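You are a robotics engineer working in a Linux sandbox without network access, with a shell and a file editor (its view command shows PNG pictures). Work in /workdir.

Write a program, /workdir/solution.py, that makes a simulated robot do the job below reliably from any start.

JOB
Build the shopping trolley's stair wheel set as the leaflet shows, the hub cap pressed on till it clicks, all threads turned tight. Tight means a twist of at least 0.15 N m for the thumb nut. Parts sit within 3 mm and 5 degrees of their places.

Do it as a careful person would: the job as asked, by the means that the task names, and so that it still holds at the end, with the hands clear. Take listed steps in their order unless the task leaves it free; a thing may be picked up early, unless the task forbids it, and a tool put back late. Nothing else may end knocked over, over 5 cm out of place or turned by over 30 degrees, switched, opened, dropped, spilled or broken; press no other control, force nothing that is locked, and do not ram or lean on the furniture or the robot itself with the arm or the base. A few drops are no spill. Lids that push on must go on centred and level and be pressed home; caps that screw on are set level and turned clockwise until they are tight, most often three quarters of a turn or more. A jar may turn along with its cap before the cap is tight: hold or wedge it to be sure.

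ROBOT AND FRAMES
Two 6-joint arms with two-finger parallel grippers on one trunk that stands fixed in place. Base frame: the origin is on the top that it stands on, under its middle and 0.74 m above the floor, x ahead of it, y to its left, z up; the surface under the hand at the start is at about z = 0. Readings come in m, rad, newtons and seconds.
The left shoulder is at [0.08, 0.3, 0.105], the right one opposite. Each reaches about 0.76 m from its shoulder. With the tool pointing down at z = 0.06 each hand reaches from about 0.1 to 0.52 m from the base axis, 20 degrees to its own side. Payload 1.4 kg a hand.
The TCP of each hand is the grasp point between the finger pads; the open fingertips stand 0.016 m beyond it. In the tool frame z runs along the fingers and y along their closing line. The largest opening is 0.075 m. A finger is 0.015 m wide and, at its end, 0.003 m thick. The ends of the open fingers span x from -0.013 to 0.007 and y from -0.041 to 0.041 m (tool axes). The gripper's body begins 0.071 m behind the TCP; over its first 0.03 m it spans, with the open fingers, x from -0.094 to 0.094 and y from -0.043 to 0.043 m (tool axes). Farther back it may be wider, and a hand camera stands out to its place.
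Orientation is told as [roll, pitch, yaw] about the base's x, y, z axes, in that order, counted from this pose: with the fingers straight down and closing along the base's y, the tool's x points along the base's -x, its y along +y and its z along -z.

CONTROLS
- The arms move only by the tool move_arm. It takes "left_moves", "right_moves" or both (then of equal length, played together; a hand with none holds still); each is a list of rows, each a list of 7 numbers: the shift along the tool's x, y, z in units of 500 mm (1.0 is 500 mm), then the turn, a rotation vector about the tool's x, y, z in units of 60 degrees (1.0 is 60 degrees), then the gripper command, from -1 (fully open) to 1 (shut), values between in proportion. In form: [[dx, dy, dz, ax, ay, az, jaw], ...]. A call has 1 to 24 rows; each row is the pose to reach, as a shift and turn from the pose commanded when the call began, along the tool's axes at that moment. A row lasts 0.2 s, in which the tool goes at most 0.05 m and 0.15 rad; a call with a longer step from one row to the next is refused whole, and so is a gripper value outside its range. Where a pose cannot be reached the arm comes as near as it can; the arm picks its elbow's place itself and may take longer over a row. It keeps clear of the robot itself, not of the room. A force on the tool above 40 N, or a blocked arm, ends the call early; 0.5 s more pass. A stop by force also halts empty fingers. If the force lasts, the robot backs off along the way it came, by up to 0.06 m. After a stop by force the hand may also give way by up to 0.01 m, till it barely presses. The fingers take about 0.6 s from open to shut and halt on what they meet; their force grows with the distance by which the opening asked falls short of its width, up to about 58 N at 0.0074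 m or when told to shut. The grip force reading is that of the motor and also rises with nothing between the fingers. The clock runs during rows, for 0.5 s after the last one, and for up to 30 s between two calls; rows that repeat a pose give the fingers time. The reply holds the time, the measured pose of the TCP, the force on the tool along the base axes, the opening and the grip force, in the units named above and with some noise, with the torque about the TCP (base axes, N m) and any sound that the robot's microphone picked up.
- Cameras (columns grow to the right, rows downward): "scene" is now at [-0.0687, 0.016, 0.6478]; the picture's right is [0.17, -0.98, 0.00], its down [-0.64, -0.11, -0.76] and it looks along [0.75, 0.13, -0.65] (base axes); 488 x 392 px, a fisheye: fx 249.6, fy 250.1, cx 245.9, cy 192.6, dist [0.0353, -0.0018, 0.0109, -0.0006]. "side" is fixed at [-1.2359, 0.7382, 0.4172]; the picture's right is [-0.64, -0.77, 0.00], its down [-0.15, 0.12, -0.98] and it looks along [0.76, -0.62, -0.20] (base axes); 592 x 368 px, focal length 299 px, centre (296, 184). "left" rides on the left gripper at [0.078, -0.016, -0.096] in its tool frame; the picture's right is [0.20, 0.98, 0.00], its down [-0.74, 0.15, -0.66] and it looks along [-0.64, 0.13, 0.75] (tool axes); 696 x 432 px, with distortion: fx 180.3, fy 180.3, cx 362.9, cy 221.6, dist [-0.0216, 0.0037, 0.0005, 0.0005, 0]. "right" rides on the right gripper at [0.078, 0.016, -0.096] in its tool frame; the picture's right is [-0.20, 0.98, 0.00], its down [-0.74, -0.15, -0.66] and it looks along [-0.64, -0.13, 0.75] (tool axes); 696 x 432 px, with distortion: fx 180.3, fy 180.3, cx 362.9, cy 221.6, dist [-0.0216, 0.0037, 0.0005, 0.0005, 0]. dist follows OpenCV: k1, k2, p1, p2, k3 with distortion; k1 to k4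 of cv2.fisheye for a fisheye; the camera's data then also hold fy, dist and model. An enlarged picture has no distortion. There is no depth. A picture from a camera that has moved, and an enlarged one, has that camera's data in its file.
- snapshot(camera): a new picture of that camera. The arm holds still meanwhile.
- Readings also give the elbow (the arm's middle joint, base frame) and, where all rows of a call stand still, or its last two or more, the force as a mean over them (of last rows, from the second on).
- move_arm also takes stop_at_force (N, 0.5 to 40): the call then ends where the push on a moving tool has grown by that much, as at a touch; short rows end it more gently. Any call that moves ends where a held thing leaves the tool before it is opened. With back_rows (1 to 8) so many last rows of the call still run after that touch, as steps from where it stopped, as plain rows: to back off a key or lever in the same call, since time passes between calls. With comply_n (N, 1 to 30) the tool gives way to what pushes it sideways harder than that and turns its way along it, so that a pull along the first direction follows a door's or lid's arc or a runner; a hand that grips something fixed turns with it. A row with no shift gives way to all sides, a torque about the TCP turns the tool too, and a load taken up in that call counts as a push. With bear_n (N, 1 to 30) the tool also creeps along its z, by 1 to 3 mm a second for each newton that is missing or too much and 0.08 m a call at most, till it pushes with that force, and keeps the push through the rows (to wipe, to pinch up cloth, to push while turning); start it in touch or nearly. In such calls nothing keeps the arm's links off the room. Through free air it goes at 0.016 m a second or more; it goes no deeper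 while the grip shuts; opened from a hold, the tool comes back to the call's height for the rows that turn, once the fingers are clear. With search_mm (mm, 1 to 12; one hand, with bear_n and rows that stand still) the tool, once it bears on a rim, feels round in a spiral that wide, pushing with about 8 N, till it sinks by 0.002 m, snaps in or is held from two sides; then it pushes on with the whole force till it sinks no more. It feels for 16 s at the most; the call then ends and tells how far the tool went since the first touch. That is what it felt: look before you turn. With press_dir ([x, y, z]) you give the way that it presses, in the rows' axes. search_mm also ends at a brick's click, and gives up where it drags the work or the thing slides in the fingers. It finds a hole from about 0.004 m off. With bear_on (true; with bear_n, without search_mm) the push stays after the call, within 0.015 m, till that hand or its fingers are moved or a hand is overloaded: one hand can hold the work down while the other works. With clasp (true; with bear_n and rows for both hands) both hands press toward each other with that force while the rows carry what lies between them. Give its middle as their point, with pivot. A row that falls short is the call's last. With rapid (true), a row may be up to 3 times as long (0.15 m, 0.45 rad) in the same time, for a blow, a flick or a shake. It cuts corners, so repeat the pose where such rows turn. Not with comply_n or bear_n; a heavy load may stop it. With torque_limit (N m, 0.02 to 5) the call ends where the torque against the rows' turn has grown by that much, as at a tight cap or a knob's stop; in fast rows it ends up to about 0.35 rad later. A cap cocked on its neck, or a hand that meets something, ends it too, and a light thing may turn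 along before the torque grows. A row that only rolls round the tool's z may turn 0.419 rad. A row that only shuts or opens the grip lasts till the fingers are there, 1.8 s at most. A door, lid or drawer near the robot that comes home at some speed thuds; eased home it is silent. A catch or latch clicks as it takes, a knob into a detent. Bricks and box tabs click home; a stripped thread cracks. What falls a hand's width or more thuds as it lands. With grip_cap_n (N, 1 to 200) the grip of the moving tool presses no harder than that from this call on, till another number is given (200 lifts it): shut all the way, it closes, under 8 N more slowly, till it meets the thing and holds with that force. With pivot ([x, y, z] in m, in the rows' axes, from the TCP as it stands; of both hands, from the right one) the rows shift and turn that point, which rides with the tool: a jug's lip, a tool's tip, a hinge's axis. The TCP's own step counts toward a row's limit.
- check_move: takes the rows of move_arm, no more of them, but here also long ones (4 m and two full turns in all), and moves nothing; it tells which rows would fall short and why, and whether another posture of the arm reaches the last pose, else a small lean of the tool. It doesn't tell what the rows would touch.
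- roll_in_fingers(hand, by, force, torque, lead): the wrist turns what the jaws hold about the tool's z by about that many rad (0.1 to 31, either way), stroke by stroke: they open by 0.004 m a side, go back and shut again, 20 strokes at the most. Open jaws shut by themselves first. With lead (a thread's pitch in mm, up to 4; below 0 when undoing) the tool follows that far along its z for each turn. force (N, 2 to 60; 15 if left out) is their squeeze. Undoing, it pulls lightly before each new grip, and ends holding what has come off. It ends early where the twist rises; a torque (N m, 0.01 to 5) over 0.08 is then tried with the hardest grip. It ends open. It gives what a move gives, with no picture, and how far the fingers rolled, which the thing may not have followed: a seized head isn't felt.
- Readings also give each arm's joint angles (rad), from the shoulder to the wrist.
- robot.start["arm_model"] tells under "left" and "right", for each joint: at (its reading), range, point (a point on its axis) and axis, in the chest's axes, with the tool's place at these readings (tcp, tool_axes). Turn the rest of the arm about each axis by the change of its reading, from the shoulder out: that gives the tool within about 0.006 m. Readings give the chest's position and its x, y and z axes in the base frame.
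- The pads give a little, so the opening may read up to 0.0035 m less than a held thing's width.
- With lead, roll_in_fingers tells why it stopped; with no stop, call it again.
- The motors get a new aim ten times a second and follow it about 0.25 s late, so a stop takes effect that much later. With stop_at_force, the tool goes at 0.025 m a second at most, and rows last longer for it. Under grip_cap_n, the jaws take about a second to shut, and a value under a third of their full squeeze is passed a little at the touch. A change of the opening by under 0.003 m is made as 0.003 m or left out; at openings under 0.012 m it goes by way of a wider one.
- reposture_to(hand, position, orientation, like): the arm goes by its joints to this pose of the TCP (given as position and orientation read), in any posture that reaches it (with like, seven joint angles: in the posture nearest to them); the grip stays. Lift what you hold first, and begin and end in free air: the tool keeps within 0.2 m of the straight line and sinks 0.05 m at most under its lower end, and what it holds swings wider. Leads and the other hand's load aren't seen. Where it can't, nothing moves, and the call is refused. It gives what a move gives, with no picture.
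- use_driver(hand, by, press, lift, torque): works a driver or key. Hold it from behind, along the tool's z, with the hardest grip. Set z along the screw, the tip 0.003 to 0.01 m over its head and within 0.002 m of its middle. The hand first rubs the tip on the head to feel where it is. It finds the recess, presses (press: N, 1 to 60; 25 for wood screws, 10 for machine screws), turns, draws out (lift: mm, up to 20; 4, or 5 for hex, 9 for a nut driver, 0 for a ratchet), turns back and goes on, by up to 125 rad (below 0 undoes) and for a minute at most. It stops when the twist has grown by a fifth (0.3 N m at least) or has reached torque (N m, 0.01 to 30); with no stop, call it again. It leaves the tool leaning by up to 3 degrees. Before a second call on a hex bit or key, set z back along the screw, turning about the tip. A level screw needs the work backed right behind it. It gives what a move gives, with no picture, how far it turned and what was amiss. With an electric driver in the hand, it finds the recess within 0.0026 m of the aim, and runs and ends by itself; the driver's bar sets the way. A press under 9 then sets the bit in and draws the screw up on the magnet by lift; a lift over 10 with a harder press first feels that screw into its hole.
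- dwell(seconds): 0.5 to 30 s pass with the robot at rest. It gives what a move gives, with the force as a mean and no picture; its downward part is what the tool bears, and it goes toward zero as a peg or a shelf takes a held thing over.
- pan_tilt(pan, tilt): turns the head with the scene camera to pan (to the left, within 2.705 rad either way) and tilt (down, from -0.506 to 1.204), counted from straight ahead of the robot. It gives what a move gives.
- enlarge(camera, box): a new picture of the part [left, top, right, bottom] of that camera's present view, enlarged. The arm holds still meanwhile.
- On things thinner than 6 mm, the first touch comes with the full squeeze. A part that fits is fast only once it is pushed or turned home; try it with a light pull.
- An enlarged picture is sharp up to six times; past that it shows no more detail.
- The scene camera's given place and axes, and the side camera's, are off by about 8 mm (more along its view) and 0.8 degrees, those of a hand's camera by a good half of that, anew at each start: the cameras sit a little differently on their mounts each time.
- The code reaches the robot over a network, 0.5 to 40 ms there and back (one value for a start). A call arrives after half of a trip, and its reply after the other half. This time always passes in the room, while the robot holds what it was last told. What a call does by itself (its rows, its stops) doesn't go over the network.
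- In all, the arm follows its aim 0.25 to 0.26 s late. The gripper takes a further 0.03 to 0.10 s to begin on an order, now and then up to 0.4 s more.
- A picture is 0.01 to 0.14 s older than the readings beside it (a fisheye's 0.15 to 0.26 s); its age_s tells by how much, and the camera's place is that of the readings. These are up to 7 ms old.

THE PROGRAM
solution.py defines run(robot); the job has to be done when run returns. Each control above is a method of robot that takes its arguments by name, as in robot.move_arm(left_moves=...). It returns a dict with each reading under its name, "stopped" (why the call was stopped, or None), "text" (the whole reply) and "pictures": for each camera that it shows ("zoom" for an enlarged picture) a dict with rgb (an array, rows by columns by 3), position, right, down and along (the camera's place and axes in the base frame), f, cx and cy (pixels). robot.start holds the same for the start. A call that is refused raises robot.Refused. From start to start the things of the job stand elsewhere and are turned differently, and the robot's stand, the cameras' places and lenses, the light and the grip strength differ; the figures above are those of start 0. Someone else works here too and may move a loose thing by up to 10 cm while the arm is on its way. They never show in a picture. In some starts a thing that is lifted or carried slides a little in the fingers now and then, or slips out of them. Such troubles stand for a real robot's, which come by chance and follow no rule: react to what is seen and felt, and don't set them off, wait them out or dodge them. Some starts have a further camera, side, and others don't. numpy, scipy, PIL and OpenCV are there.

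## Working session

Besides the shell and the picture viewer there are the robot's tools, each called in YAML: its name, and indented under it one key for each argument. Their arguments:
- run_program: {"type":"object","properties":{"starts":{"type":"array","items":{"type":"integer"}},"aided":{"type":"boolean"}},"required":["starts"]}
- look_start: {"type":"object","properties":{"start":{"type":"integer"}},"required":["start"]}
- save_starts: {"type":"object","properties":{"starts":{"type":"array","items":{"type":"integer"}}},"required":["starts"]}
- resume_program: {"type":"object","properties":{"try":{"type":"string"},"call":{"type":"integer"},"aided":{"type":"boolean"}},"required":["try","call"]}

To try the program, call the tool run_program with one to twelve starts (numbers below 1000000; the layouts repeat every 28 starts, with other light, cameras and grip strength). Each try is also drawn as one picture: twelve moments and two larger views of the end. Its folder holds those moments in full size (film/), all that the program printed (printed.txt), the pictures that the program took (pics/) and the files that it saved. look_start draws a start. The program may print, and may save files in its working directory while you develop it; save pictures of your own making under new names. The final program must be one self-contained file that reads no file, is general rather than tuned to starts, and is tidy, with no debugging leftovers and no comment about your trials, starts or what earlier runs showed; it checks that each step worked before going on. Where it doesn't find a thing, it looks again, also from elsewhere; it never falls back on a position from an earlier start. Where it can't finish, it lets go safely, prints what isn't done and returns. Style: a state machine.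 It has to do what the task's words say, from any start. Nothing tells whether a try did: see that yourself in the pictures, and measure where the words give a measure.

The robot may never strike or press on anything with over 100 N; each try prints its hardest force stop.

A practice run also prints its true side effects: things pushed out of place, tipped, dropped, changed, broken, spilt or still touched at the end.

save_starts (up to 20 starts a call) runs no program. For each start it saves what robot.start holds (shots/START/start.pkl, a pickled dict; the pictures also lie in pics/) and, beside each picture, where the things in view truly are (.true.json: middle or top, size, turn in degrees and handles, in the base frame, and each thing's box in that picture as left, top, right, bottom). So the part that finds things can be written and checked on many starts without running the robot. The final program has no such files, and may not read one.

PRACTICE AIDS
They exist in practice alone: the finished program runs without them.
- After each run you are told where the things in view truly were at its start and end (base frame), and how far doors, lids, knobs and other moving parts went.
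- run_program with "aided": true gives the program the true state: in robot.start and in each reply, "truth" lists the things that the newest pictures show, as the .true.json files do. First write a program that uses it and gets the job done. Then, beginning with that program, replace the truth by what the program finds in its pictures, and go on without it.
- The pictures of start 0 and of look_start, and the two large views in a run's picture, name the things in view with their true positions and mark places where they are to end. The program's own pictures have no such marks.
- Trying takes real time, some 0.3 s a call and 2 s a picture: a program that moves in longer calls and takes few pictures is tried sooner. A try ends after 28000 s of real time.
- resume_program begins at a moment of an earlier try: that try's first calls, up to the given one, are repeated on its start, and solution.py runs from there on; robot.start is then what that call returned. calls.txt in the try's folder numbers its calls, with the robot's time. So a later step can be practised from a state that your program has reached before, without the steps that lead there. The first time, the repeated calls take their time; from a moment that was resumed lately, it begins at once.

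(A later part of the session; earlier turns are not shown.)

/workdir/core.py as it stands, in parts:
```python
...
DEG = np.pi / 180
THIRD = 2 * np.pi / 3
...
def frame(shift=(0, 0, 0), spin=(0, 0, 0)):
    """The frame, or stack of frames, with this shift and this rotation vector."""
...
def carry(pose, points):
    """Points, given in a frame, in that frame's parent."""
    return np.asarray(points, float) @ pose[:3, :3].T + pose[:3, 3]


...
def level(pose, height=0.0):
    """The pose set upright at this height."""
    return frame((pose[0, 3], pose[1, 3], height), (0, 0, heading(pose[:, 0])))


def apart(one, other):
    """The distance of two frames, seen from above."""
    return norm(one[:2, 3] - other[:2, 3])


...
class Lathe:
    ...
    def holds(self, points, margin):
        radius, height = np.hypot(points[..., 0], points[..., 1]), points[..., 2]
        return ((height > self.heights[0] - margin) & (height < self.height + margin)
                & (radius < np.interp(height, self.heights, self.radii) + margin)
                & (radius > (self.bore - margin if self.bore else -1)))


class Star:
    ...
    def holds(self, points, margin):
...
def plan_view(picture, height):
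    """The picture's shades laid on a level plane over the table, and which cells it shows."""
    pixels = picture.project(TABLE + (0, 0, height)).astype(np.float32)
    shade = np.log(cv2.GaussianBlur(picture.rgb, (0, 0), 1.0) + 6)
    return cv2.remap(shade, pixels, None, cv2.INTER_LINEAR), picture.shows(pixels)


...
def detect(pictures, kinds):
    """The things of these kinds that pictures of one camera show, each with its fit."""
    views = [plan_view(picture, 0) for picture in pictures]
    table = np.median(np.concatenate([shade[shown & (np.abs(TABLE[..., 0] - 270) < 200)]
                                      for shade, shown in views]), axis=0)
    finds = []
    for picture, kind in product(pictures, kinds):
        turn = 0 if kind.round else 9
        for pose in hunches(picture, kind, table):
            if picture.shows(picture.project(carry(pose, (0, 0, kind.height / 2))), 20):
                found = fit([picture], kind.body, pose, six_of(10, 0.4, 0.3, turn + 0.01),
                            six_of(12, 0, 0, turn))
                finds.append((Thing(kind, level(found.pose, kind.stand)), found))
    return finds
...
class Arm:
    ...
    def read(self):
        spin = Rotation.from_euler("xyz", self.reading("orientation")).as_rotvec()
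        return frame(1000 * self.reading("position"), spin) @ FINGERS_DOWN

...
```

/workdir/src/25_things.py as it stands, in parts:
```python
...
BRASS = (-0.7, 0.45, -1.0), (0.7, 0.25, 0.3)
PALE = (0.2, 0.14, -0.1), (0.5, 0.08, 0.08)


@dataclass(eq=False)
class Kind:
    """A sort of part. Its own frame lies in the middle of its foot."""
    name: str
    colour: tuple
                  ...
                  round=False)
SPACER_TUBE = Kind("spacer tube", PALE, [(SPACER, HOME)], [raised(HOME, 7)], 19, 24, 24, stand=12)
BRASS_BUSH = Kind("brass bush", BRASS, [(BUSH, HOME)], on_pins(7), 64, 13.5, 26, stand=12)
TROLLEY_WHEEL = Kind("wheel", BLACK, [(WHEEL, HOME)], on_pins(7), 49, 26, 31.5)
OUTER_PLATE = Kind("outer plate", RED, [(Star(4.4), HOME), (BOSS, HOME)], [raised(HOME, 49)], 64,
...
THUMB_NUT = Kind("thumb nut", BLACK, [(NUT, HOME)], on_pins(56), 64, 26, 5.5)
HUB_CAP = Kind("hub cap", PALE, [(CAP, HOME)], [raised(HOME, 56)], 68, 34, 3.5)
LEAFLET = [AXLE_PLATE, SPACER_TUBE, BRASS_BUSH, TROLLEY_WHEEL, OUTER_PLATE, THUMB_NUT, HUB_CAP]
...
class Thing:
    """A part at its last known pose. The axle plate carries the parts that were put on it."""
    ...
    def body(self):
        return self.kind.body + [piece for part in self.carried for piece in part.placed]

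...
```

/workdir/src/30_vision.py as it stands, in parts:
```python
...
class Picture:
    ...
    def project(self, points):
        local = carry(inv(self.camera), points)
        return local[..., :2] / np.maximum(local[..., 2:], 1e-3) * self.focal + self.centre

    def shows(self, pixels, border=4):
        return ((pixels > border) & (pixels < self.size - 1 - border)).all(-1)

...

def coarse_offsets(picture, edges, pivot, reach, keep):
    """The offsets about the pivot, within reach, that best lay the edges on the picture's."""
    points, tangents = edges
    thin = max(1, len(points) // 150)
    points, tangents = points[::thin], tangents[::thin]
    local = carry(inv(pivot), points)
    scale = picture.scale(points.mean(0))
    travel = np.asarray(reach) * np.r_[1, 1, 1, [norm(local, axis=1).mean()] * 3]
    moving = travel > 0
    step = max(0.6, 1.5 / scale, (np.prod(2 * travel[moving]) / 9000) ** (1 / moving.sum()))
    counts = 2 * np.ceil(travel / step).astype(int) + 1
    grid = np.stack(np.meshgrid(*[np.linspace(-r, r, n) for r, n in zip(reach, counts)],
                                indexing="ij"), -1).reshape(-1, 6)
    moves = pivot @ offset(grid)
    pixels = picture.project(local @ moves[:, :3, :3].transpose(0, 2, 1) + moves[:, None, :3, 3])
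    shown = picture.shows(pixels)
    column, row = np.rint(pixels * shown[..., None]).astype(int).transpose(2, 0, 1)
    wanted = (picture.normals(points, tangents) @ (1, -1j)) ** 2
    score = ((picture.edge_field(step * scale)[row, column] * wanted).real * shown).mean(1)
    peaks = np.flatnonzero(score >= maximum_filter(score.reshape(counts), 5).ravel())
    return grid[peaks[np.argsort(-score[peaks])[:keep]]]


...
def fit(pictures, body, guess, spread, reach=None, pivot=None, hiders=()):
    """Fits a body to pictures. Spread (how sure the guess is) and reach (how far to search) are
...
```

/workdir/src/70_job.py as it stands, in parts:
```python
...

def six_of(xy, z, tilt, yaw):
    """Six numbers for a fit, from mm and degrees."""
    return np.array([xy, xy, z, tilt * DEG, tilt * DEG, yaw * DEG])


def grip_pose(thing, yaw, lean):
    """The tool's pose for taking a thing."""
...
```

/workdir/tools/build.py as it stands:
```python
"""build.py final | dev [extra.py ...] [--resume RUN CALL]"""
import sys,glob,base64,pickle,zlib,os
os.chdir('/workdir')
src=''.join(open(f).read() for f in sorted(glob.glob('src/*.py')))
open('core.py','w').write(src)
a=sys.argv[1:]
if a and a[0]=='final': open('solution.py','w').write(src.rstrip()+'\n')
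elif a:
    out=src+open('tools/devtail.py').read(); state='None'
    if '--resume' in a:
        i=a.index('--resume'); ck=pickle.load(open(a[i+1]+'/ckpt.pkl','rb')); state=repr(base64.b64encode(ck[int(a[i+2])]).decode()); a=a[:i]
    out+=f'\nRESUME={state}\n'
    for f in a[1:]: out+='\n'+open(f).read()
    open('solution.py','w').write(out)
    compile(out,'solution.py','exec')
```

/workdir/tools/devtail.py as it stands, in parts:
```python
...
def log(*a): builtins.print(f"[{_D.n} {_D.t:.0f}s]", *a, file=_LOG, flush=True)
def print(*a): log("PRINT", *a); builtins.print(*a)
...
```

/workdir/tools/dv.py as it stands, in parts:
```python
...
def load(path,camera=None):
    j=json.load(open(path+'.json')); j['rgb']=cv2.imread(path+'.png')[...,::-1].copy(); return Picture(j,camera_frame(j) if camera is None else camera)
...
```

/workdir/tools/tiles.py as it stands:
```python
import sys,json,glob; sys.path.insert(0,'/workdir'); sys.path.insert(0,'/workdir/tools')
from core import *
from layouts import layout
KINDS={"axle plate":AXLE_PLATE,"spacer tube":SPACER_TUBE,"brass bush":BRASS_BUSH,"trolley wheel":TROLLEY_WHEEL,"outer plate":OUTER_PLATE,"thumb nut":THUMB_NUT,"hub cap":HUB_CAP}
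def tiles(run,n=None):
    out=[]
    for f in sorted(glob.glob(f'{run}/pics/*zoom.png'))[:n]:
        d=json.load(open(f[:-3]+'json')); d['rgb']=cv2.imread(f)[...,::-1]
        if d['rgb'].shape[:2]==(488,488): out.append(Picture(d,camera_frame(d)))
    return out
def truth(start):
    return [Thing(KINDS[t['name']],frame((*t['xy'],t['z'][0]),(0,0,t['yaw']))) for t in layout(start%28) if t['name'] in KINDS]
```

View /workdir/view/a.png

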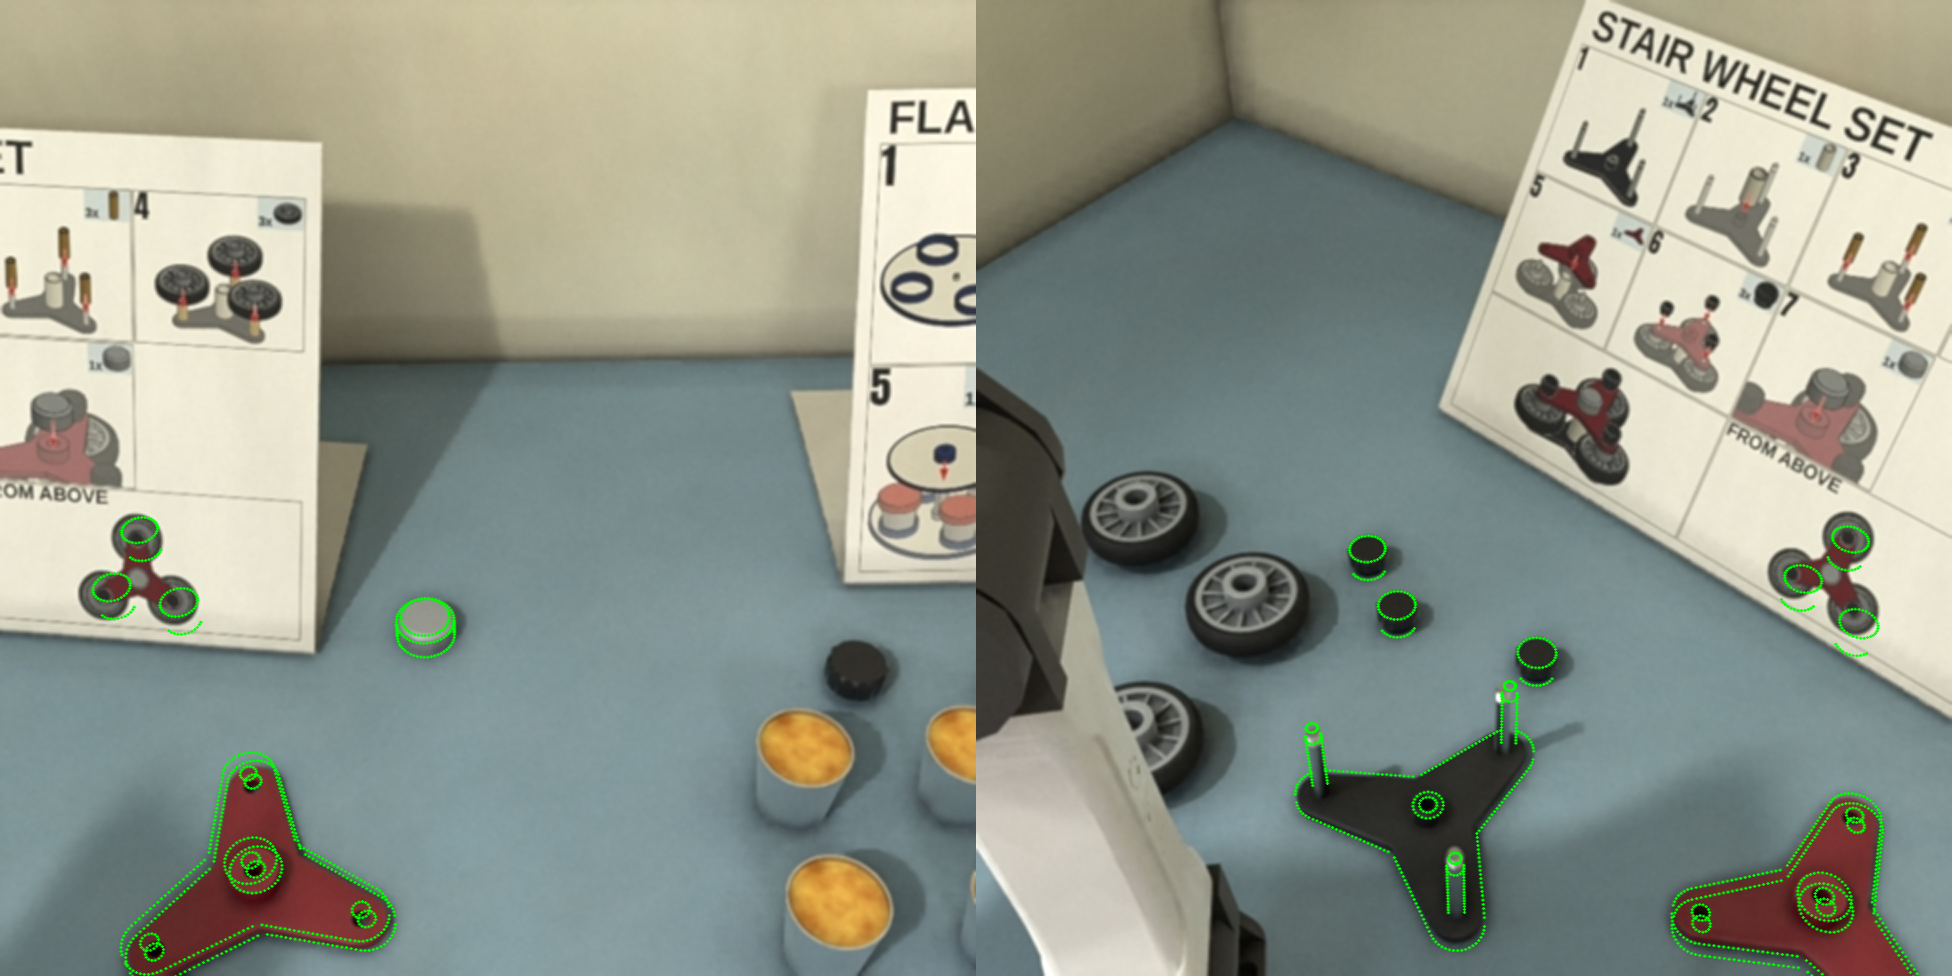

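```bash
cd /workdir && cat > src/35_search.py <<'EOF'
# ---------------------------------------------------------------------------------------------
# Finding parts anywhere on the table: by colour and size first, then by their edges
# ---------------------------------------------------------------------------------------------

CELL = 3.0


def cells(xs, ys):
    return np.stack(np.meshgrid(xs, ys, [0.0], indexing="ij"), -1)[:, :, 0]


TABLE = cells(np.arange(0, 640, CELL), np.arange(-750, 750, CELL))


def plan_view(picture, height):
    """The picture's shades laid on a level plane over the table, and which cells it shows."""
    pixels = picture.project(TABLE + (0, 0, height)).astype(np.float32)
    shade = np.log(cv2.GaussianBlur(picture.rgb, (0, 0), 1.0) + 6)
    return cv2.remap(shade, pixels, None, cv2.INTER_LINEAR), picture.shows(pixels)


def likeness(shade, colour):
    """How much shades, counted from the table's, are like a colour: from 0 to 1."""
    red, green, blue = np.moveaxis(shade, -1, 0)
    tint = np.stack([(red + green + blue) / 3, red - green, blue - green], -1)
    return np.exp(-0.5 * np.square((tint - colour[0]) / colour[1]).sum(-1))


def stencils(kind, yaw):
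    """Two filters that take the mean: over the part, and over a band around it."""
    count = int(kind.radius / CELL) + 7
    span = np.arange(-count, count + 1) * CELL
    points = carry(frame((0, 0, 3.5), (0, 0, -yaw)), cells(span, span))
    within, near, far = (norm(points[..., :2], axis=2) < kind.radius + more if kind.round
                         else kind.body[0][0].holds(points, more) for more in (-1, 7, 16))
    return within / within.sum(), (far & ~near) / (far & ~near).sum()


def hunches(picture, kind, table):
    """Poses at which the picture shows a patch of this kind's colour and size on the table."""
    shade, shown = plan_view(picture, kind.stand + 0.6 * kind.body[0][0].height)
    alike, bare = (likeness(shade - table, colour) * shown for colour in (kind.colour, BARE))
    yaws = [0.0] if kind.round else np.arange(10) * THIRD / 10
    answers = np.array([cv2.filter2D(alike, -1, np.subtract(*stencils(kind, yaw))) for yaw in yaws])
    best = answers.max(0)
    ground = cv2.filter2D(bare, -1, stencils(kind, 0)[1])
    peaks = np.argwhere((best >= maximum_filter(best, 9)) & (best > 0.12))
    peaks = sorted(map(tuple, peaks), key=lambda cell: -best[cell])[:6]
    return [(frame(TABLE[cell] + (0, 0, kind.stand), (0, 0, yaws[answers[:, *cell].argmax()])), best[cell], ground[cell])
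            for cell in peaks]


def detect(pictures, kinds):
    """The things of these kinds that pictures of one camera show, each with its fit."""
    views = [plan_view(picture, 0) for picture in pictures]
    table = np.median(np.concatenate([shade[shown & (np.abs(TABLE[..., 0] - 270) < 200)]
                                      for shade, shown in views]), axis=0)
    finds = []
    for picture, kind in product(pictures, kinds):
        turn = 0 if kind.round else 9
        for pose, answer, ground in hunches(picture, kind, table):
            if picture.shows(picture.project(carry(pose, (0, 0, kind.height / 2))), 20):
                found = fit([picture], kind.body, pose, six_of(15, 12, 1, turn + 0.01),
                            six_of(12, 0, 0, turn))
                ray = found.pose[:3, 3] - picture.eye
                pose = frame(ray * (kind.stand - found.pose[2, 3]) / ray[2]) @ found.pose
                shade, shown = plan_view(picture, kind.stand + 0.6 * kind.body[0][0].height)
                m = norm(TABLE[..., :2] - pose[:2, 3], axis=2) < min(kind.radius, 30) - 2
                s = np.median(shade[m] - table, axis=0) if m.any() else np.zeros(3)
                finds.append((Thing(kind, level(pose, kind.stand)), found, answer, ground, np.array([s.mean(), s[0] - s[1], s[2] - s[1]])))
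    return finds
EOF
python3 - <<'EOF'
p='/workdir/src/25_things.py'; s=open(p).read()
s=s.replace('''PALE = (0.2, 0.14, -0.1), (0.5, 0.08, 0.08)
''','''GREY = (0.1, 0.15, -0.11), (0.5, 0.08, 0.08)
WHITE = (0.3, 0.18, -0.18), (0.5, 0.1, 0.12)
BARE = (-0.15, 0.0, 0.0), (0.5, 0.06, 0.06)
''').replace('"spacer tube", PALE','"spacer tube", WHITE').replace('"hub cap", PALE','"hub cap", GREY')
open(p,'w').write(s)
p='/workdir/src/30_vision.py'; s=open(p).read()
s=s.replace('''def coarse_offsets(''','''def six_of(xy, z, tilt, yaw):
    """Six numbers for a fit, from mm and degrees."""
    return np.array([xy, xy, z, tilt * DEG, tilt * DEG, yaw * DEG])


def coarse_offsets(''',1)
open(p,'w').write(s)
p='/workdir/src/70_job.py'; s=open(p).read()
s=s.replace('''def six_of(xy, z, tilt, yaw):
    """Six numbers for a fit, from mm and degrees."""
    return np.array([xy, xy, z, tilt * DEG, tilt * DEG, yaw * DEG])


''','',1)
open(p,'w').write(s)
EOF
python3 tools/build.py; cat > /tmp/e1.py <<'EOF'
import sys,time,pickle; sys.path.insert(0,'/workdir/tools')
from tiles import *
R=[]
for s in map(int,sys.argv[2:]):
    P=tiles(f'/workdir/runs/023_start{s}'); F=detect(P,LEAFLET); T=truth(s)
    for x,f,a,g,c in F:
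        d=min((apart(x.pose,t.pose),i) for i,t in enumerate(T) if t.kind is x.kind)
        R.append((s,x.kind.name,d[0],d[1],f.match,f.count,a,g,c,x.pose[:2,3]))
pickle.dump(R,open(sys.argv[1],'wb'))
EOF
python3 /tmp/e1.py /tmp/r1 28 29 30 32 & python3 /tmp/e1.py /tmp/r2 31 36 48; wait; cat > /tmp/e3.py <<'EOF'
import pickle,numpy as np
np.set_printoptions(precision=2,suppress=True,linewidth=200)
R=pickle.load(open('/tmp/r1','rb'))+pickle.load(open('/tmp/r2','rb'))
for k in dict.fromkeys(r[1] for r in R):
    best={}
    for r in R:
        if r[1]==k and r[2]<32 and r[4]>best.get((r[0],r[3]),(0,)*5)[4]: best[r[0],r[3]]=r
    B=list(best.values()); G=[b for b in B if b[4]>0.6]
    print(k,len(B),'match',np.sort([b[4] for b in B])[:7],'ans',np.sort([b[6] for b in G])[:4],'ground',np.sort([b[7] for b in G])[:4],'\n     tint',np.mean([b[8] for b in G],0),np.std([b[8] for b in G],0))
    for r in sorted([r for r in R if r[1]==k and r[2]>=32],key=lambda r:-r[4]*min(r[6],0.5)*min(r[7]+0.05,0.4))[:4]: print('      false',r[0],np.array(r[4:8]),r[8],r[9].round())
EOF
python3 /tmp/e3.py
```

```text
axle plate 7 match [0.83 0.87 0.87 0.88 0.9  0.91 0.93] ans [0.73 0.73 0.74 0.74] ground [0.64 0.71 0.77 0.8 ] 
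     tint [-1.04  0.14 -0.08] [0.04 0.01 0.01]
      false 31 [  0.48 185.     0.45   0.38] [-0.97  0.13 -0.08] [ 76. 328.]
      false 31 [  0.41 159.     0.43   0.43] [-1.07  0.12 -0.07] [ 70. 303.]
      false 48 [  0.36 141.     0.45   0.39] [-0.97  0.14 -0.09] [ 83. 323.]
      false 32 [  0.39 151.     0.42   0.35] [-0.87  0.15 -0.12] [ 68. 320.]
wheel 15 match [0.34 0.51 0.59 0.64 0.94 0.94 0.95] ans [0.31 0.32 0.34 0.37] ground [0.54 0.63 0.64 0.65] 
     tint [-0.45  0.11 -0.06] [0.08 0.01 0.01]
      false 29 [  1.   141.     0.42   0.66] [-0.35  0.11 -0.04] [250. 473.]
      false 31 [  0.56 112.     0.4    0.58] [-0.99  0.13 -0.07] [300. 289.]
      false 36 [ 0.49 99.    0.43  0.6 ] [-0.94  0.09 -0.04] [246. 451.]
      false 31 [  0.52 105.     0.41   0.33] [-0.95  0.12 -0.07] [ 48. 286.]
thumb nut 21 match [0.62 0.76 0.78 0.78 0.78 0.8  0.8 ] ans [0.84 0.85 0.85 0.85] ground [0.69 0.83 0.86 0.9 ] 
     tint [-1.12  0.16 -0.12] [0.05 0.02 0.01]
      false 31 [ 0.8  35.    0.58  0.46] [-1.35  0.19 -0.1 ] [ 43. 634.]
      false 30 [ 0.76 34.    0.56  0.54] [-0.89  0.14 -0.09] [ 444. -424.]
      false 30 [ 0.73 32.    0.55  0.44] [-0.43  0.11 -0.03] [323. 366.]
      false 31 [ 0.73 32.    0.64  0.72] [-0.92  0.16 -0.12] [ 445. -226.]
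hub cap 7 match [0.76 0.78 0.85 0.86 0.87 0.88 0.9 ] ans [0.59 0.61 0.62 0.64] ground [0.81 0.81 0.83 0.87] 
     tint [ 0.16  0.12 -0.06] [0.05 0.   0.01]
      false 30 [ 0.61 81.    0.57  0.48] [ 0.21  0.15 -0.12] [ 294. -235.]
      false 36 [ 0.55 73.    0.54  0.35] [ 0.27  0.19 -0.12] [195.  31.]
      false 30 [ 0.51 68.    0.55  0.49] [ 0.26  0.15 -0.11] [ 279. -239.]
      false 48 [ 0.49 65.    0.6   0.37] [ 0.15  0.16 -0.1 ] [208.  74.]
spacer tube 7 match [0.93 0.94 0.95 0.96 0.96 0.96 1.  ] ans [0.42 0.44 0.44 0.54] ground [0.03 0.05 0.05 0.07] 
     tint [ 0.16  0.15 -0.11] [0.14 0.01 0.01]
      false 30 [ 0.65 72.    0.42  0.33] [-0.74  0.13 -0.11] [501. 127.]
      false 36 [ 0.45 50.    0.48  0.31] [-0.52  0.15 -0.09] [484. 461.]
      false 31 [ 0.48 53.    0.4   0.49] [-0.42  0.17 -0.14] [458. 168.]
      false 31 [ 0.45 49.    0.5   0.3 ] [ 0.28  0.14 -0.11] [504. 482.]
brass bush 21 match [0.91 0.92 0.92 0.93 0.95 0.95 0.95] ans [0.49 0.54 0.62 0.63] ground [0.09 0.09 0.1  0.11] 
     tint [-0.66  0.49 -0.97] [0.08 0.04 0.08]
      false 31 [ 0.53 40.    0.48  0.36] [-0.3   0.47 -0.82] [ 291. -259.]
      false 48 [ 0.52 39.    0.49  0.37] [-0.35  0.5  -0.76] [ 285. -267.]
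      false 28 [ 0.56 42.    0.44  0.4 ] [-0.    0.41 -0.83] [ 376. -251.]
      false 28 [ 0.55 41.    0.45  0.38] [-0.07  0.45 -0.81] [ 292. -156.]
outer plate 7 match [0.84 0.92 0.96 0.99 1.   1.   1.  ] ans [0.71 0.74 0.78 0.86] ground [0.35 0.48 0.57 0.77] 
     tint [-0.79  0.89 -0.02] [0.06 0.03 0.01]
      false 32 [ 0.22 63.    0.24  0.41] [-0.36  1.01 -0.25] [ 248. -569.]
      false 31 [  0.37 105.     0.13   0.36] [-0.33  0.67 -0.01] [ 257. -592.]
      false 31 [ 0.35 98.    0.13  0.36] [-0.01  0.03  0.02] [ 297. -575.]
      false 32 [ 0.26 61.    0.17  0.51] [-0.24  0.45 -0.01] [ 340. -743.]
```

```bash
cd /workdir && grep -E "STATE (grasp|align|inspect)|sight_held" runs/015_start5/dev.txt | cut -c1-190 | sed 's/sight_held<//' | awk 'NR<=200' | cut -d']' -f2- | head -120 | cut -c1-150
```

```text
 STATE grasp spacer tube
   fit 13 grasp match 0.99 n 84 step [ 0.98 -0.06 -0.54 -0.01 -0.08  0.  ] sd [0.22 0.08 0.28 0.17 0.22 0.01]
   fit 14 grasp match 1.00 n 82 step [ 0.63  0.06 -0.07  0.07  0.13 -0.  ] sd [0.12 0.06 0.14 0.17 0.2  0.01]
   fit 15 grasp match 0.82 n 66 step [-0.75  0.18  0.56  0.25  1.38 -0.  ] sd [0.25 0.09 0.33 0.19 0.24 0.01]
   fit 16 grasp match 0.99 n 82 step [ 0.05 -0.   -0.06  0.01  0.03  0.  ] sd [0.12 0.06 0.14 0.17 0.2  0.01]
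 STATE align spacer tube
   fit 18 align match 0.95 n 80 step [ 0.27 -0.06 -0.36 -0.04 -0.09  0.  ] sd [0.23 0.08 0.29 0.17 0.22 0.01]
   fit 19 align match 0.95 n 79 step [ 0.05  0.   -0.05  0.    0.02  0.  ] sd [0.12 0.06 0.13 0.16 0.2  0.01]
   fit 22 push_home match 0.96 n 81 step [ 0.26 -0.08 -0.4  -0.14  0.15  0.  ] sd [0.23 0.08 0.29 0.17 0.22 0.01]
   fit 23 push_home match 0.95 n 79 step [ 0.01 -0.   -0.06 -0.09  0.27 -0.  ] sd [0.12 0.06 0.13 0.16 0.2  0.01]
 STATE inspect spacer tube
 STATE grasp brass bush
   fit 29 grasp match 0.95 n 52 step [ 1.24  0.08 -1.29  0.15  0.02  0.  ] sd [0.5  0.15 0.64 0.22 0.38 0.01]
   fit 30 grasp match 0.92 n 48 step [ 0.3   0.32 -0.04  0.18  0.53  0.  ] sd [0.14 0.08 0.15 0.2  0.27 0.01]
   fit 31 grasp match 0.98 n 53 step [ 0.87 -0.23 -1.16  0.05 -0.46 -0.  ] sd [0.5  0.15 0.64 0.21 0.38 0.01]
   fit 32 grasp match 0.94 n 48 step [ 0.03  0.   -0.04  0.11  0.02 -0.  ] sd [0.14 0.08 0.15 0.21 0.27 0.01]
 STATE align brass bush
   fit 34 align match 0.95 n 52 step [ 0.84 -0.18 -1.11 -0.21 -0.38 -0.  ] sd [0.51 0.16 0.67 0.22 0.38 0.01]
   fit 35 align match 0.87 n 45 step [ 0.03  0.05 -0.03 -0.12  0.05  0.  ] sd [0.14 0.08 0.15 0.23 0.27 0.01]
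   fit 39 push_home match 0.82 n 45 step [ 0.76 -0.19 -1.   -0.25 -0.01 -0.  ] sd [0.54 0.16 0.71 0.22 0.39 0.01]
   fit 40 push_home match 0.83 n 43 step [ 0.05  0.01 -0.02 -0.15  0.35  0.  ] sd [0.14 0.08 0.15 0.22 0.27 0.01]
 STATE inspect brass bush
 STATE grasp brass bush
   fit 46 grasp match 0.95 n 52 step [ 1.8  -0.4  -0.99 -0.15  0.25 -0.  ] sd [0.49 0.15 0.65 0.21 0.37 0.01]
   fit 47 grasp match 0.87 n 47 step [ 1.07 -0.18 -0.01 -0.07  0.65 -0.  ] sd [0.14 0.08 0.15 0.22 0.28 0.01]
   fit 48 grasp match 0.96 n 53 step [ 0.85 -0.24 -1.13 -0.09 -0.41 -0.  ] sd [0.49 0.15 0.65 0.21 0.37 0.01]
   fit 49 grasp match 0.85 n 46 step [ 0.04 -0.02 -0.04  0.03  0.04 -0.  ] sd [0.14 0.08 0.15 0.21 0.27 0.01]
 STATE align brass bush
   fit 51 align match 0.88 n 50 step [ 0.88 -0.24 -1.22 -0.12 -0.45 -0.  ] sd [0.5  0.15 0.66 0.21 0.38 0.01]
   fit 52 align match 0.85 n 45 step [-0.    0.07 -0.02 -0.2   0.05  0.  ] sd [0.14 0.09 0.15 0.22 0.27 0.01]
   fit 55 push_home match 0.78 n 45 step [ 1.2  -0.37 -1.58 -0.06 -0.5  -0.  ] sd [0.54 0.16 0.73 0.23 0.38 0.01]
   fit 56 push_home match 0.70 n 38 step [ 0.11 -0.07 -0.02 -0.02  0.06 -0.  ] sd [0.14 0.09 0.15 0.24 0.27 0.01]
 STATE inspect brass bush
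 STATE grasp brass bush
   fit 62 grasp match 0.96 n 52 step [ 0.69 -0.48 -1.43  0.21 -0.04 -0.  ] sd [0.52 0.16 0.66 0.22 0.39 0.01]
   fit 63 grasp match 0.82 n 42 step [-0.41 -0.17 -0.04  0.24  0.55 -0.  ] sd [0.15 0.09 0.15 0.24 0.3  0.01]
   fit 64 grasp match 0.96 n 52 step [ 1.11 -0.31 -1.39  0.11 -0.61 -0.  ] sd [0.51 0.15 0.64 0.22 0.38 0.01]
   fit 65 grasp match 0.92 n 47 step [ 0.05 -0.05 -0.04  0.22  0.   -0.  ] sd [0.14 0.09 0.15 0.23 0.29 0.01]
 STATE align brass bush
   fit 67 align match 0.89 n 49 step [ 1.19 -0.28 -1.52 -0.24 -0.65 -0.  ] sd [0.53 0.16 0.67 0.24 0.39 0.01]
   fit 68 align match 0.82 n 42 step [ 0.05  0.06 -0.03 -0.11 -0.02  0.  ] sd [0.14 0.09 0.15 0.24 0.29 0.01]
   fit 72 push_home match 0.89 n 49 step [ 1.25 -0.41 -1.71 -0.1  -0.29 -0.  ] sd [0.56 0.17 0.74 0.22 0.4  0.01]
   fit 73 push_home match 0.73 n 38 step [ 0.07 -0.11 -0.   -0.08  0.31  0.  ] sd [0.14 0.09 0.15 0.22 0.27 0.01]
 STATE inspect brass bush
 STATE grasp wheel
   fit 79 grasp match 0.93 n 149 step [ 0.49  0.14 -0.17  0.02  0.15  0.  ] sd [0.12 0.06 0.18 0.24 0.23 0.01]
   fit 80 grasp match 0.93 n 149 step [ 0.41  0.16 -0.05 -0.    0.07  0.  ] sd [0.09 0.05 0.11 0.23 0.21 0.01]
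   fit 81 grasp match 0.90 n 145 step [ 0.08 -0.02 -0.11  0.06  0.05 -0.  ] sd [0.12 0.06 0.18 0.24 0.23 0.01]
   fit 82 grasp match 0.89 n 144 step [ 0.03 -0.   -0.04  0.04  0.   -0.  ] sd [0.09 0.05 0.11 0.23 0.21 0.01]
 STATE align wheel
   fit 84 align match 0.94 n 151 step [ 0.08 -0.03 -0.11 -0.01  0.03 -0.  ] sd [0.12 0.06 0.18 0.24 0.23 0.01]
   fit 85 align match 0.93 n 150 step [ 0.03 -0.01 -0.03 -0.01 -0.01 -0.  ] sd [0.09 0.05 0.11 0.23 0.21 0.01]
   fit 89 push_home match 0.83 n 133 step [ 0.03  0.01 -0.15  0.12  0.44 -0.  ] sd [0.12 0.06 0.18 0.25 0.24 0.01]
   fit 90 push_home match 0.80 n 129 step [-0.03  0.02 -0.04  0.1   0.37 -0.  ] sd [0.09 0.06 0.12 0.24 0.22 0.01]
 STATE inspect wheel
 STATE grasp wheel
   fit 96 grasp match 0.92 n 144 step [ 0.11 -0.64 -0.66  0.07 -0.04 -0.  ] sd [0.12 0.06 0.18 0.25 0.22 0.01]
   fit 97 grasp match 0.88 n 134 step [-0.2  -0.54 -0.14 -0.05 -0.42 -0.  ] sd [0.09 0.07 0.12 0.26 0.22 0.01]
   fit 98 grasp match 0.94 n 147 step [ 0.28 -0.12 -0.51  0.    0.37 -0.  ] sd [0.12 0.06 0.18 0.25 0.23 0.01]
   fit 99 grasp match 0.93 n 142 step [ 0.06 -0.05 -0.13 -0.06  0.09 -0.  ] sd [0.09 0.06 0.12 0.25 0.22 0.01]
 STATE align wheel
   fit 101 align match 0.94 n 146 step [ 0.21 -0.07 -0.38  0.04  0.28 -0.  ] sd [0.12 0.06 0.18 0.24 0.22 0.01]
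   fit 102 align match 0.91 n 140 step [ 0.05 -0.03 -0.11  0.    0.09 -0.  ] sd [0.09 0.06 0.12 0.24 0.21 0.01]
   fit 110 push_home match 0.82 n 128 step [ 0.17 -0.04 -0.3   0.03  0.25 -0.  ] sd [0.12 0.06 0.18 0.25 0.24 0.01]
   fit 111 push_home match 0.79 n 122 step [ 0.04  0.   -0.09  0.02  0.1   0.  ] sd [0.09 0.06 0.12 0.24 0.23 0.01]
 STATE inspect wheel
 STATE grasp wheel
   fit 117 grasp match 0.93 n 143 step [ 0.89 -0.18 -0.35  0.04  0.15 -0.  ] sd [0.12 0.07 0.18 0.25 0.23 0.01]
   fit 118 grasp match 0.90 n 137 step [ 0.72 -0.15 -0.09 -0.03 -0.01 -0.  ] sd [0.09 0.06 0.12 0.24 0.22 0.01]
   fit 119 grasp match 0.94 n 145 step [ 0.19 -0.09 -0.25 -0.02  0.15 -0.  ] sd [0.12 0.07 0.18 0.25 0.24 0.01]
   fit 120 grasp match 0.94 n 144 step [ 0.08 -0.06 -0.08 -0.04  0.03 -0.  ] sd [0.09 0.06 0.12 0.24 0.22 0.01]
 STATE align wheel
   fit 122 align match 0.95 n 148 step [ 0.14 -0.05 -0.25 -0.01  0.18 -0.  ] sd [0.12 0.06 0.18 0.25 0.23 0.01]
   fit 123 align match 0.95 n 145 step [ 0.04 -0.02 -0.08 -0.03  0.08 -0.  ] sd [0.09 0.06 0.12 0.24 0.21 0.01]
   fit 127 push_home match 0.86 n 132 step [ 0.07  0.01 -0.21 -0.03  0.48  0.  ] sd [0.12 0.06 0.18 0.25 0.24 0.01]
   fit 128 push_home match 0.87 n 133 step [-0.02  0.03 -0.07 -0.05  0.4   0.  ] sd [0.09 0.06 0.12 0.24 0.22 0.01]
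 STATE inspect wheel
 STATE grasp outer plate
   fit 134 grasp match 0.92 n 206 step [ 0.25  0.91 -0.17 -0.26  0.17 -0.42] sd [0.07 0.07 0.12 0.17 0.22 0.08]
   fit 135 grasp match 0.92 n 207 step [ 0.22  0.94 -0.08 -0.19  0.16 -0.4 ] sd [0.07 0.06 0.09 0.16 0.22 0.08]
   fit 136 grasp match 0.91 n 204 step [ 0.01 -0.01 -0.07  0.    0.09 -0.1 ] sd [0.07 0.07 0.12 0.17 0.23 0.08]
   fit 137 grasp match 0.91 n 205 step [ 0.    0.   -0.04  0.02  0.09 -0.1 ] sd [0.07 0.06 0.09 0.16 0.22 0.08]
 STATE align outer plate
   fit 139 align match 0.89 n 200 step [ 0.08 -0.03 -0.12 -0.14 -0.1  -0.03] sd [0.08 0.07 0.12 0.18 0.23 0.08]
   fit 140 align match 0.90 n 203 step [ 0.06 -0.01 -0.05 -0.1  -0.1  -0.02] sd [0.07 0.07 0.09 0.17 0.23 0.08]
   fit 143 push_home match 0.84 n 190 step [ 0.13 -0.01 -0.23 -0.    0.05 -0.19] sd [0.08 0.07 0.13 0.19 0.26 0.08]
   fit 144 push_home match 0.88 n 199 step [ 0.07  0.04 -0.09  0.08  0.13 -0.2 ] sd [0.07 0.07 0.1  0.18 0.25 0.08]
 STATE inspect outer plate
 STATE grasp thumb nut
   fit 150 grasp match 0.95 n 40 step [ 0.38 -0.09 -0.14 -0.01 -0.29  0.  ] sd [0.34 0.13 0.4  0.52 0.51 0.01]
   fit 151 grasp match 0.95 n 40 step [ 0.27 -0.07 -0.01 -0.01 -0.3   0.  ] sd [0.14 0.1  0.14 0.42 0.47 0.01]
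   fit 152 grasp match 0.98 n 41 step [ 0.16 -0.03 -0.19 -0.04  0.04  0.  ] sd [0.34 0.13 0.4  0.52 0.5  0.01]
   fit 153 grasp match 0.98 n 41 step [ 0.02  0.   -0.02 -0.02 -0.01 -0.  ] sd [0.14 0.1  0.14 0.42 0.47 0.01]
 STATE align thumb nut
   fit 155 align match 0.98 n 41 step [ 0.15 -0.03 -0.18  0.01  0.07  0.  ] sd [0.34 0.13 0.4  0.52 0.5  0.01]
   fit 156 align match 0.98 n 41 step [ 0.01 -0.   -0.02  0.01  0.02  0.  ] sd [0.14 0.1  0.14 0.42 0.47 0.01]
```

```bash
cd /workdir && python3 - <<'EOF'
p='/workdir/src/25_things.py'; s=open(p).read()
a=s.index('BLACK = '); b=s.index('\n\n@dataclass(eq=False)\nclass Kind')
s=s[:a]+'''BARE = (-0.2, 0.0, 0.0), (0.5, 0.06, 0.06)
BLACK = (-1.08, 0.15, -0.1), (0.35, 0.14, 0.14)
DARK = (-0.75, 0.13, -0.08), (0.7, 0.07, 0.08)
GREY = (0.12, 0.12, -0.07), (0.4, 0.06, 0.06)
WHITE = (0.2, 0.15, -0.11), (0.5, 0.08, 0.08)
RED = (-0.79, 0.89, -0.02), (0.5, 0.25, 0.25)
BRASS = (-0.66, 0.49, -0.97), (0.5, 0.22, 0.3)
'''+s[b:]
s=s.replace('Kind("wheel", BLACK','Kind("wheel", DARK')
open(p,'w').write(s)
EOF
python3 tools/build.py; python3 /tmp/e1.py /tmp/r1 28 29 30 32 & python3 /tmp/e1.py /tmp/r2 31 36 48; wait; sed -i 's/r\[2\]<32/r[2]<36/; s/r\[2\]>=32/r[2]>=36/; s/key=lambda r:-r\[4\]\*min(r\[6\],0.5)\*min(r\[7\]+0.05,0.4))\[:4\]/key=lambda r:-r[4]-r[6])[:3]/' /tmp/e3.py; python3 /tmp/e3.py | grep -v tint
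cat > /tmp/e4.py <<'EOF'
import sys; sys.path.insert(0,'/workdir/tools')
from tiles import *
ims=[]
for s in (28,29,30,31,32,36,48):
    P=tiles(f'/workdir/runs/023_start{s}'); V=[plan_view(p,0) for p in P]
    table=np.median(np.concatenate([a[b&(np.abs(TABLE[...,0]-270)<200)] for a,b in V]),axis=0)
    bare=np.max([likeness(a-table,BARE)*b for a,b in V],0); seen=np.max([b for a,b in V],0)
    im=np.dstack([bare>0.2,bare>0.2,np.where(seen,bare>0.2,1)]).astype(np.uint8)*200
    for t in truth(s): cv2.circle(im,(int((t.pose[1,3]+750)/3),int(t.pose[0,3]/3)),2,(0,255,0),-1)
    im[int(500/3),::4]=(255,0,0)
    ims.append(im[::-1,::-1])
ims.append(0*ims[0])
cv2.imwrite('/workdir/view/a.png',np.vstack([np.hstack(ims[i:i+3]) if i<6 else np.hstack(ims[6:]+[ims[-1]]) for i in (0,3,6)]))
EOF
python3 /tmp/e4.py
```

```text
axle plate 7 match [0.83 0.87 0.87 0.88 0.9  0.91 0.93] ans [0.75 0.76 0.77 0.77] ground [0.64 0.7  0.77 0.79] 
      false 31 [  0.48 185.     0.43   0.37] [-0.97  0.13 -0.08] [ 76. 328.]
      false 31 [  0.43 167.     0.41   0.39] [-0.84  0.13 -0.06] [ 69. 341.]
      false 48 [  0.32 126.     0.52   0.28] [-1.32  0.19 -0.12] [  5. 676.]
wheel 18 match [0.08 0.49 0.53 0.55 0.93 0.94 0.95] ans [0.52 0.53 0.53 0.57] ground [0.51 0.54 0.55 0.59] 
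      false 31 [ 0.37 75.    0.65  0.4 ] [-0.57  0.13 -0.05] [  57. -231.]
      false 36 [ 0.48 96.    0.5   0.57] [-0.94  0.09 -0.04] [246. 453.]
      false 30 [ 0.3  61.    0.67  0.55] [-0.59  0.13 -0.08] [  53. -236.]
thumb nut 21 match [0.62 0.76 0.78 0.78 0.78 0.8  0.8 ] ans [0.78 0.81 0.86 0.87] ground [0.7  0.81 0.83 0.84] 
      false 36 [ 0.89 42.    0.68  0.01] [-0.63  0.13 -0.08] [528. 508.]
      false 31 [ 0.69 31.    0.83  0.75] [-0.96  0.14 -0.08] [ 434. -213.]
      false 31 [ 0.73 32.    0.78  0.72] [-0.92  0.16 -0.12] [ 445. -226.]
spacer tube 6 match [0.93 0.95 0.96 0.96 0.96 1.  ] ans [0.52 0.56 0.61 0.65] ground [0.03 0.05 0.05 0.11] 
      false 31 [ 0.61 48.    0.82  0.03] [ 0.25  0.14 -0.08] [ 260. -453.]
      false 48 [ 0.53 58.    0.86  0.04] [ 0.11  0.15 -0.08] [ 340. -393.]
      false 48 [ 0.53 58.    0.85  0.03] [ 0.26  0.15 -0.1 ] [ 255. -378.]
brass bush 21 match [0.91 0.92 0.92 0.93 0.95 0.95 0.95] ans [0.46 0.54 0.57 0.58] ground [0.09 0.09 0.1  0.12] 
      false 29 [ 0.59 44.    0.45  0.39] [-0.05  0.44 -0.82] [ 261. -233.]
      false 31 [ 0.53 40.    0.48  0.36] [-0.3   0.47 -0.82] [ 291. -259.]
      false 28 [ 0.56 42.    0.45  0.41] [-0.07  0.45 -0.81] [ 292. -156.]
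hub cap 7 match [0.76 0.78 0.85 0.86 0.87 0.88 0.9 ] ans [0.82 0.85 0.85 0.88] ground [0.77 0.78 0.81 0.84] 
      false 28 [ 0.65 87.    0.58  0.07] [ 0.26  0.15 -0.07] [ 281. -464.]
      false 30 [  0.87 116.     0.36   0.44] [-0.34  0.13 -0.05] [200. 432.]
      false 28 [ 0.65 84.    0.55  0.08] [ 0.2   0.14 -0.09] [ 359. -376.]
outer plate 7 match [0.84 0.92 0.96 0.99 1.   1.   1.  ] ans [0.74 0.74 0.8  0.86] ground [0.35 0.47 0.57 0.76] 
      false 30 [  0.47 133.     0.16   0.  ] [-0.65  0.55 -0.08] [569. 176.]
      false 28 [  0.48 134.     0.15   0.01] [-0.67  0.49 -0.07] [530. 295.]
      false 48 [  0.45 128.     0.15   0.01] [-0.53  0.46 -0.07] [598. 315.]
```

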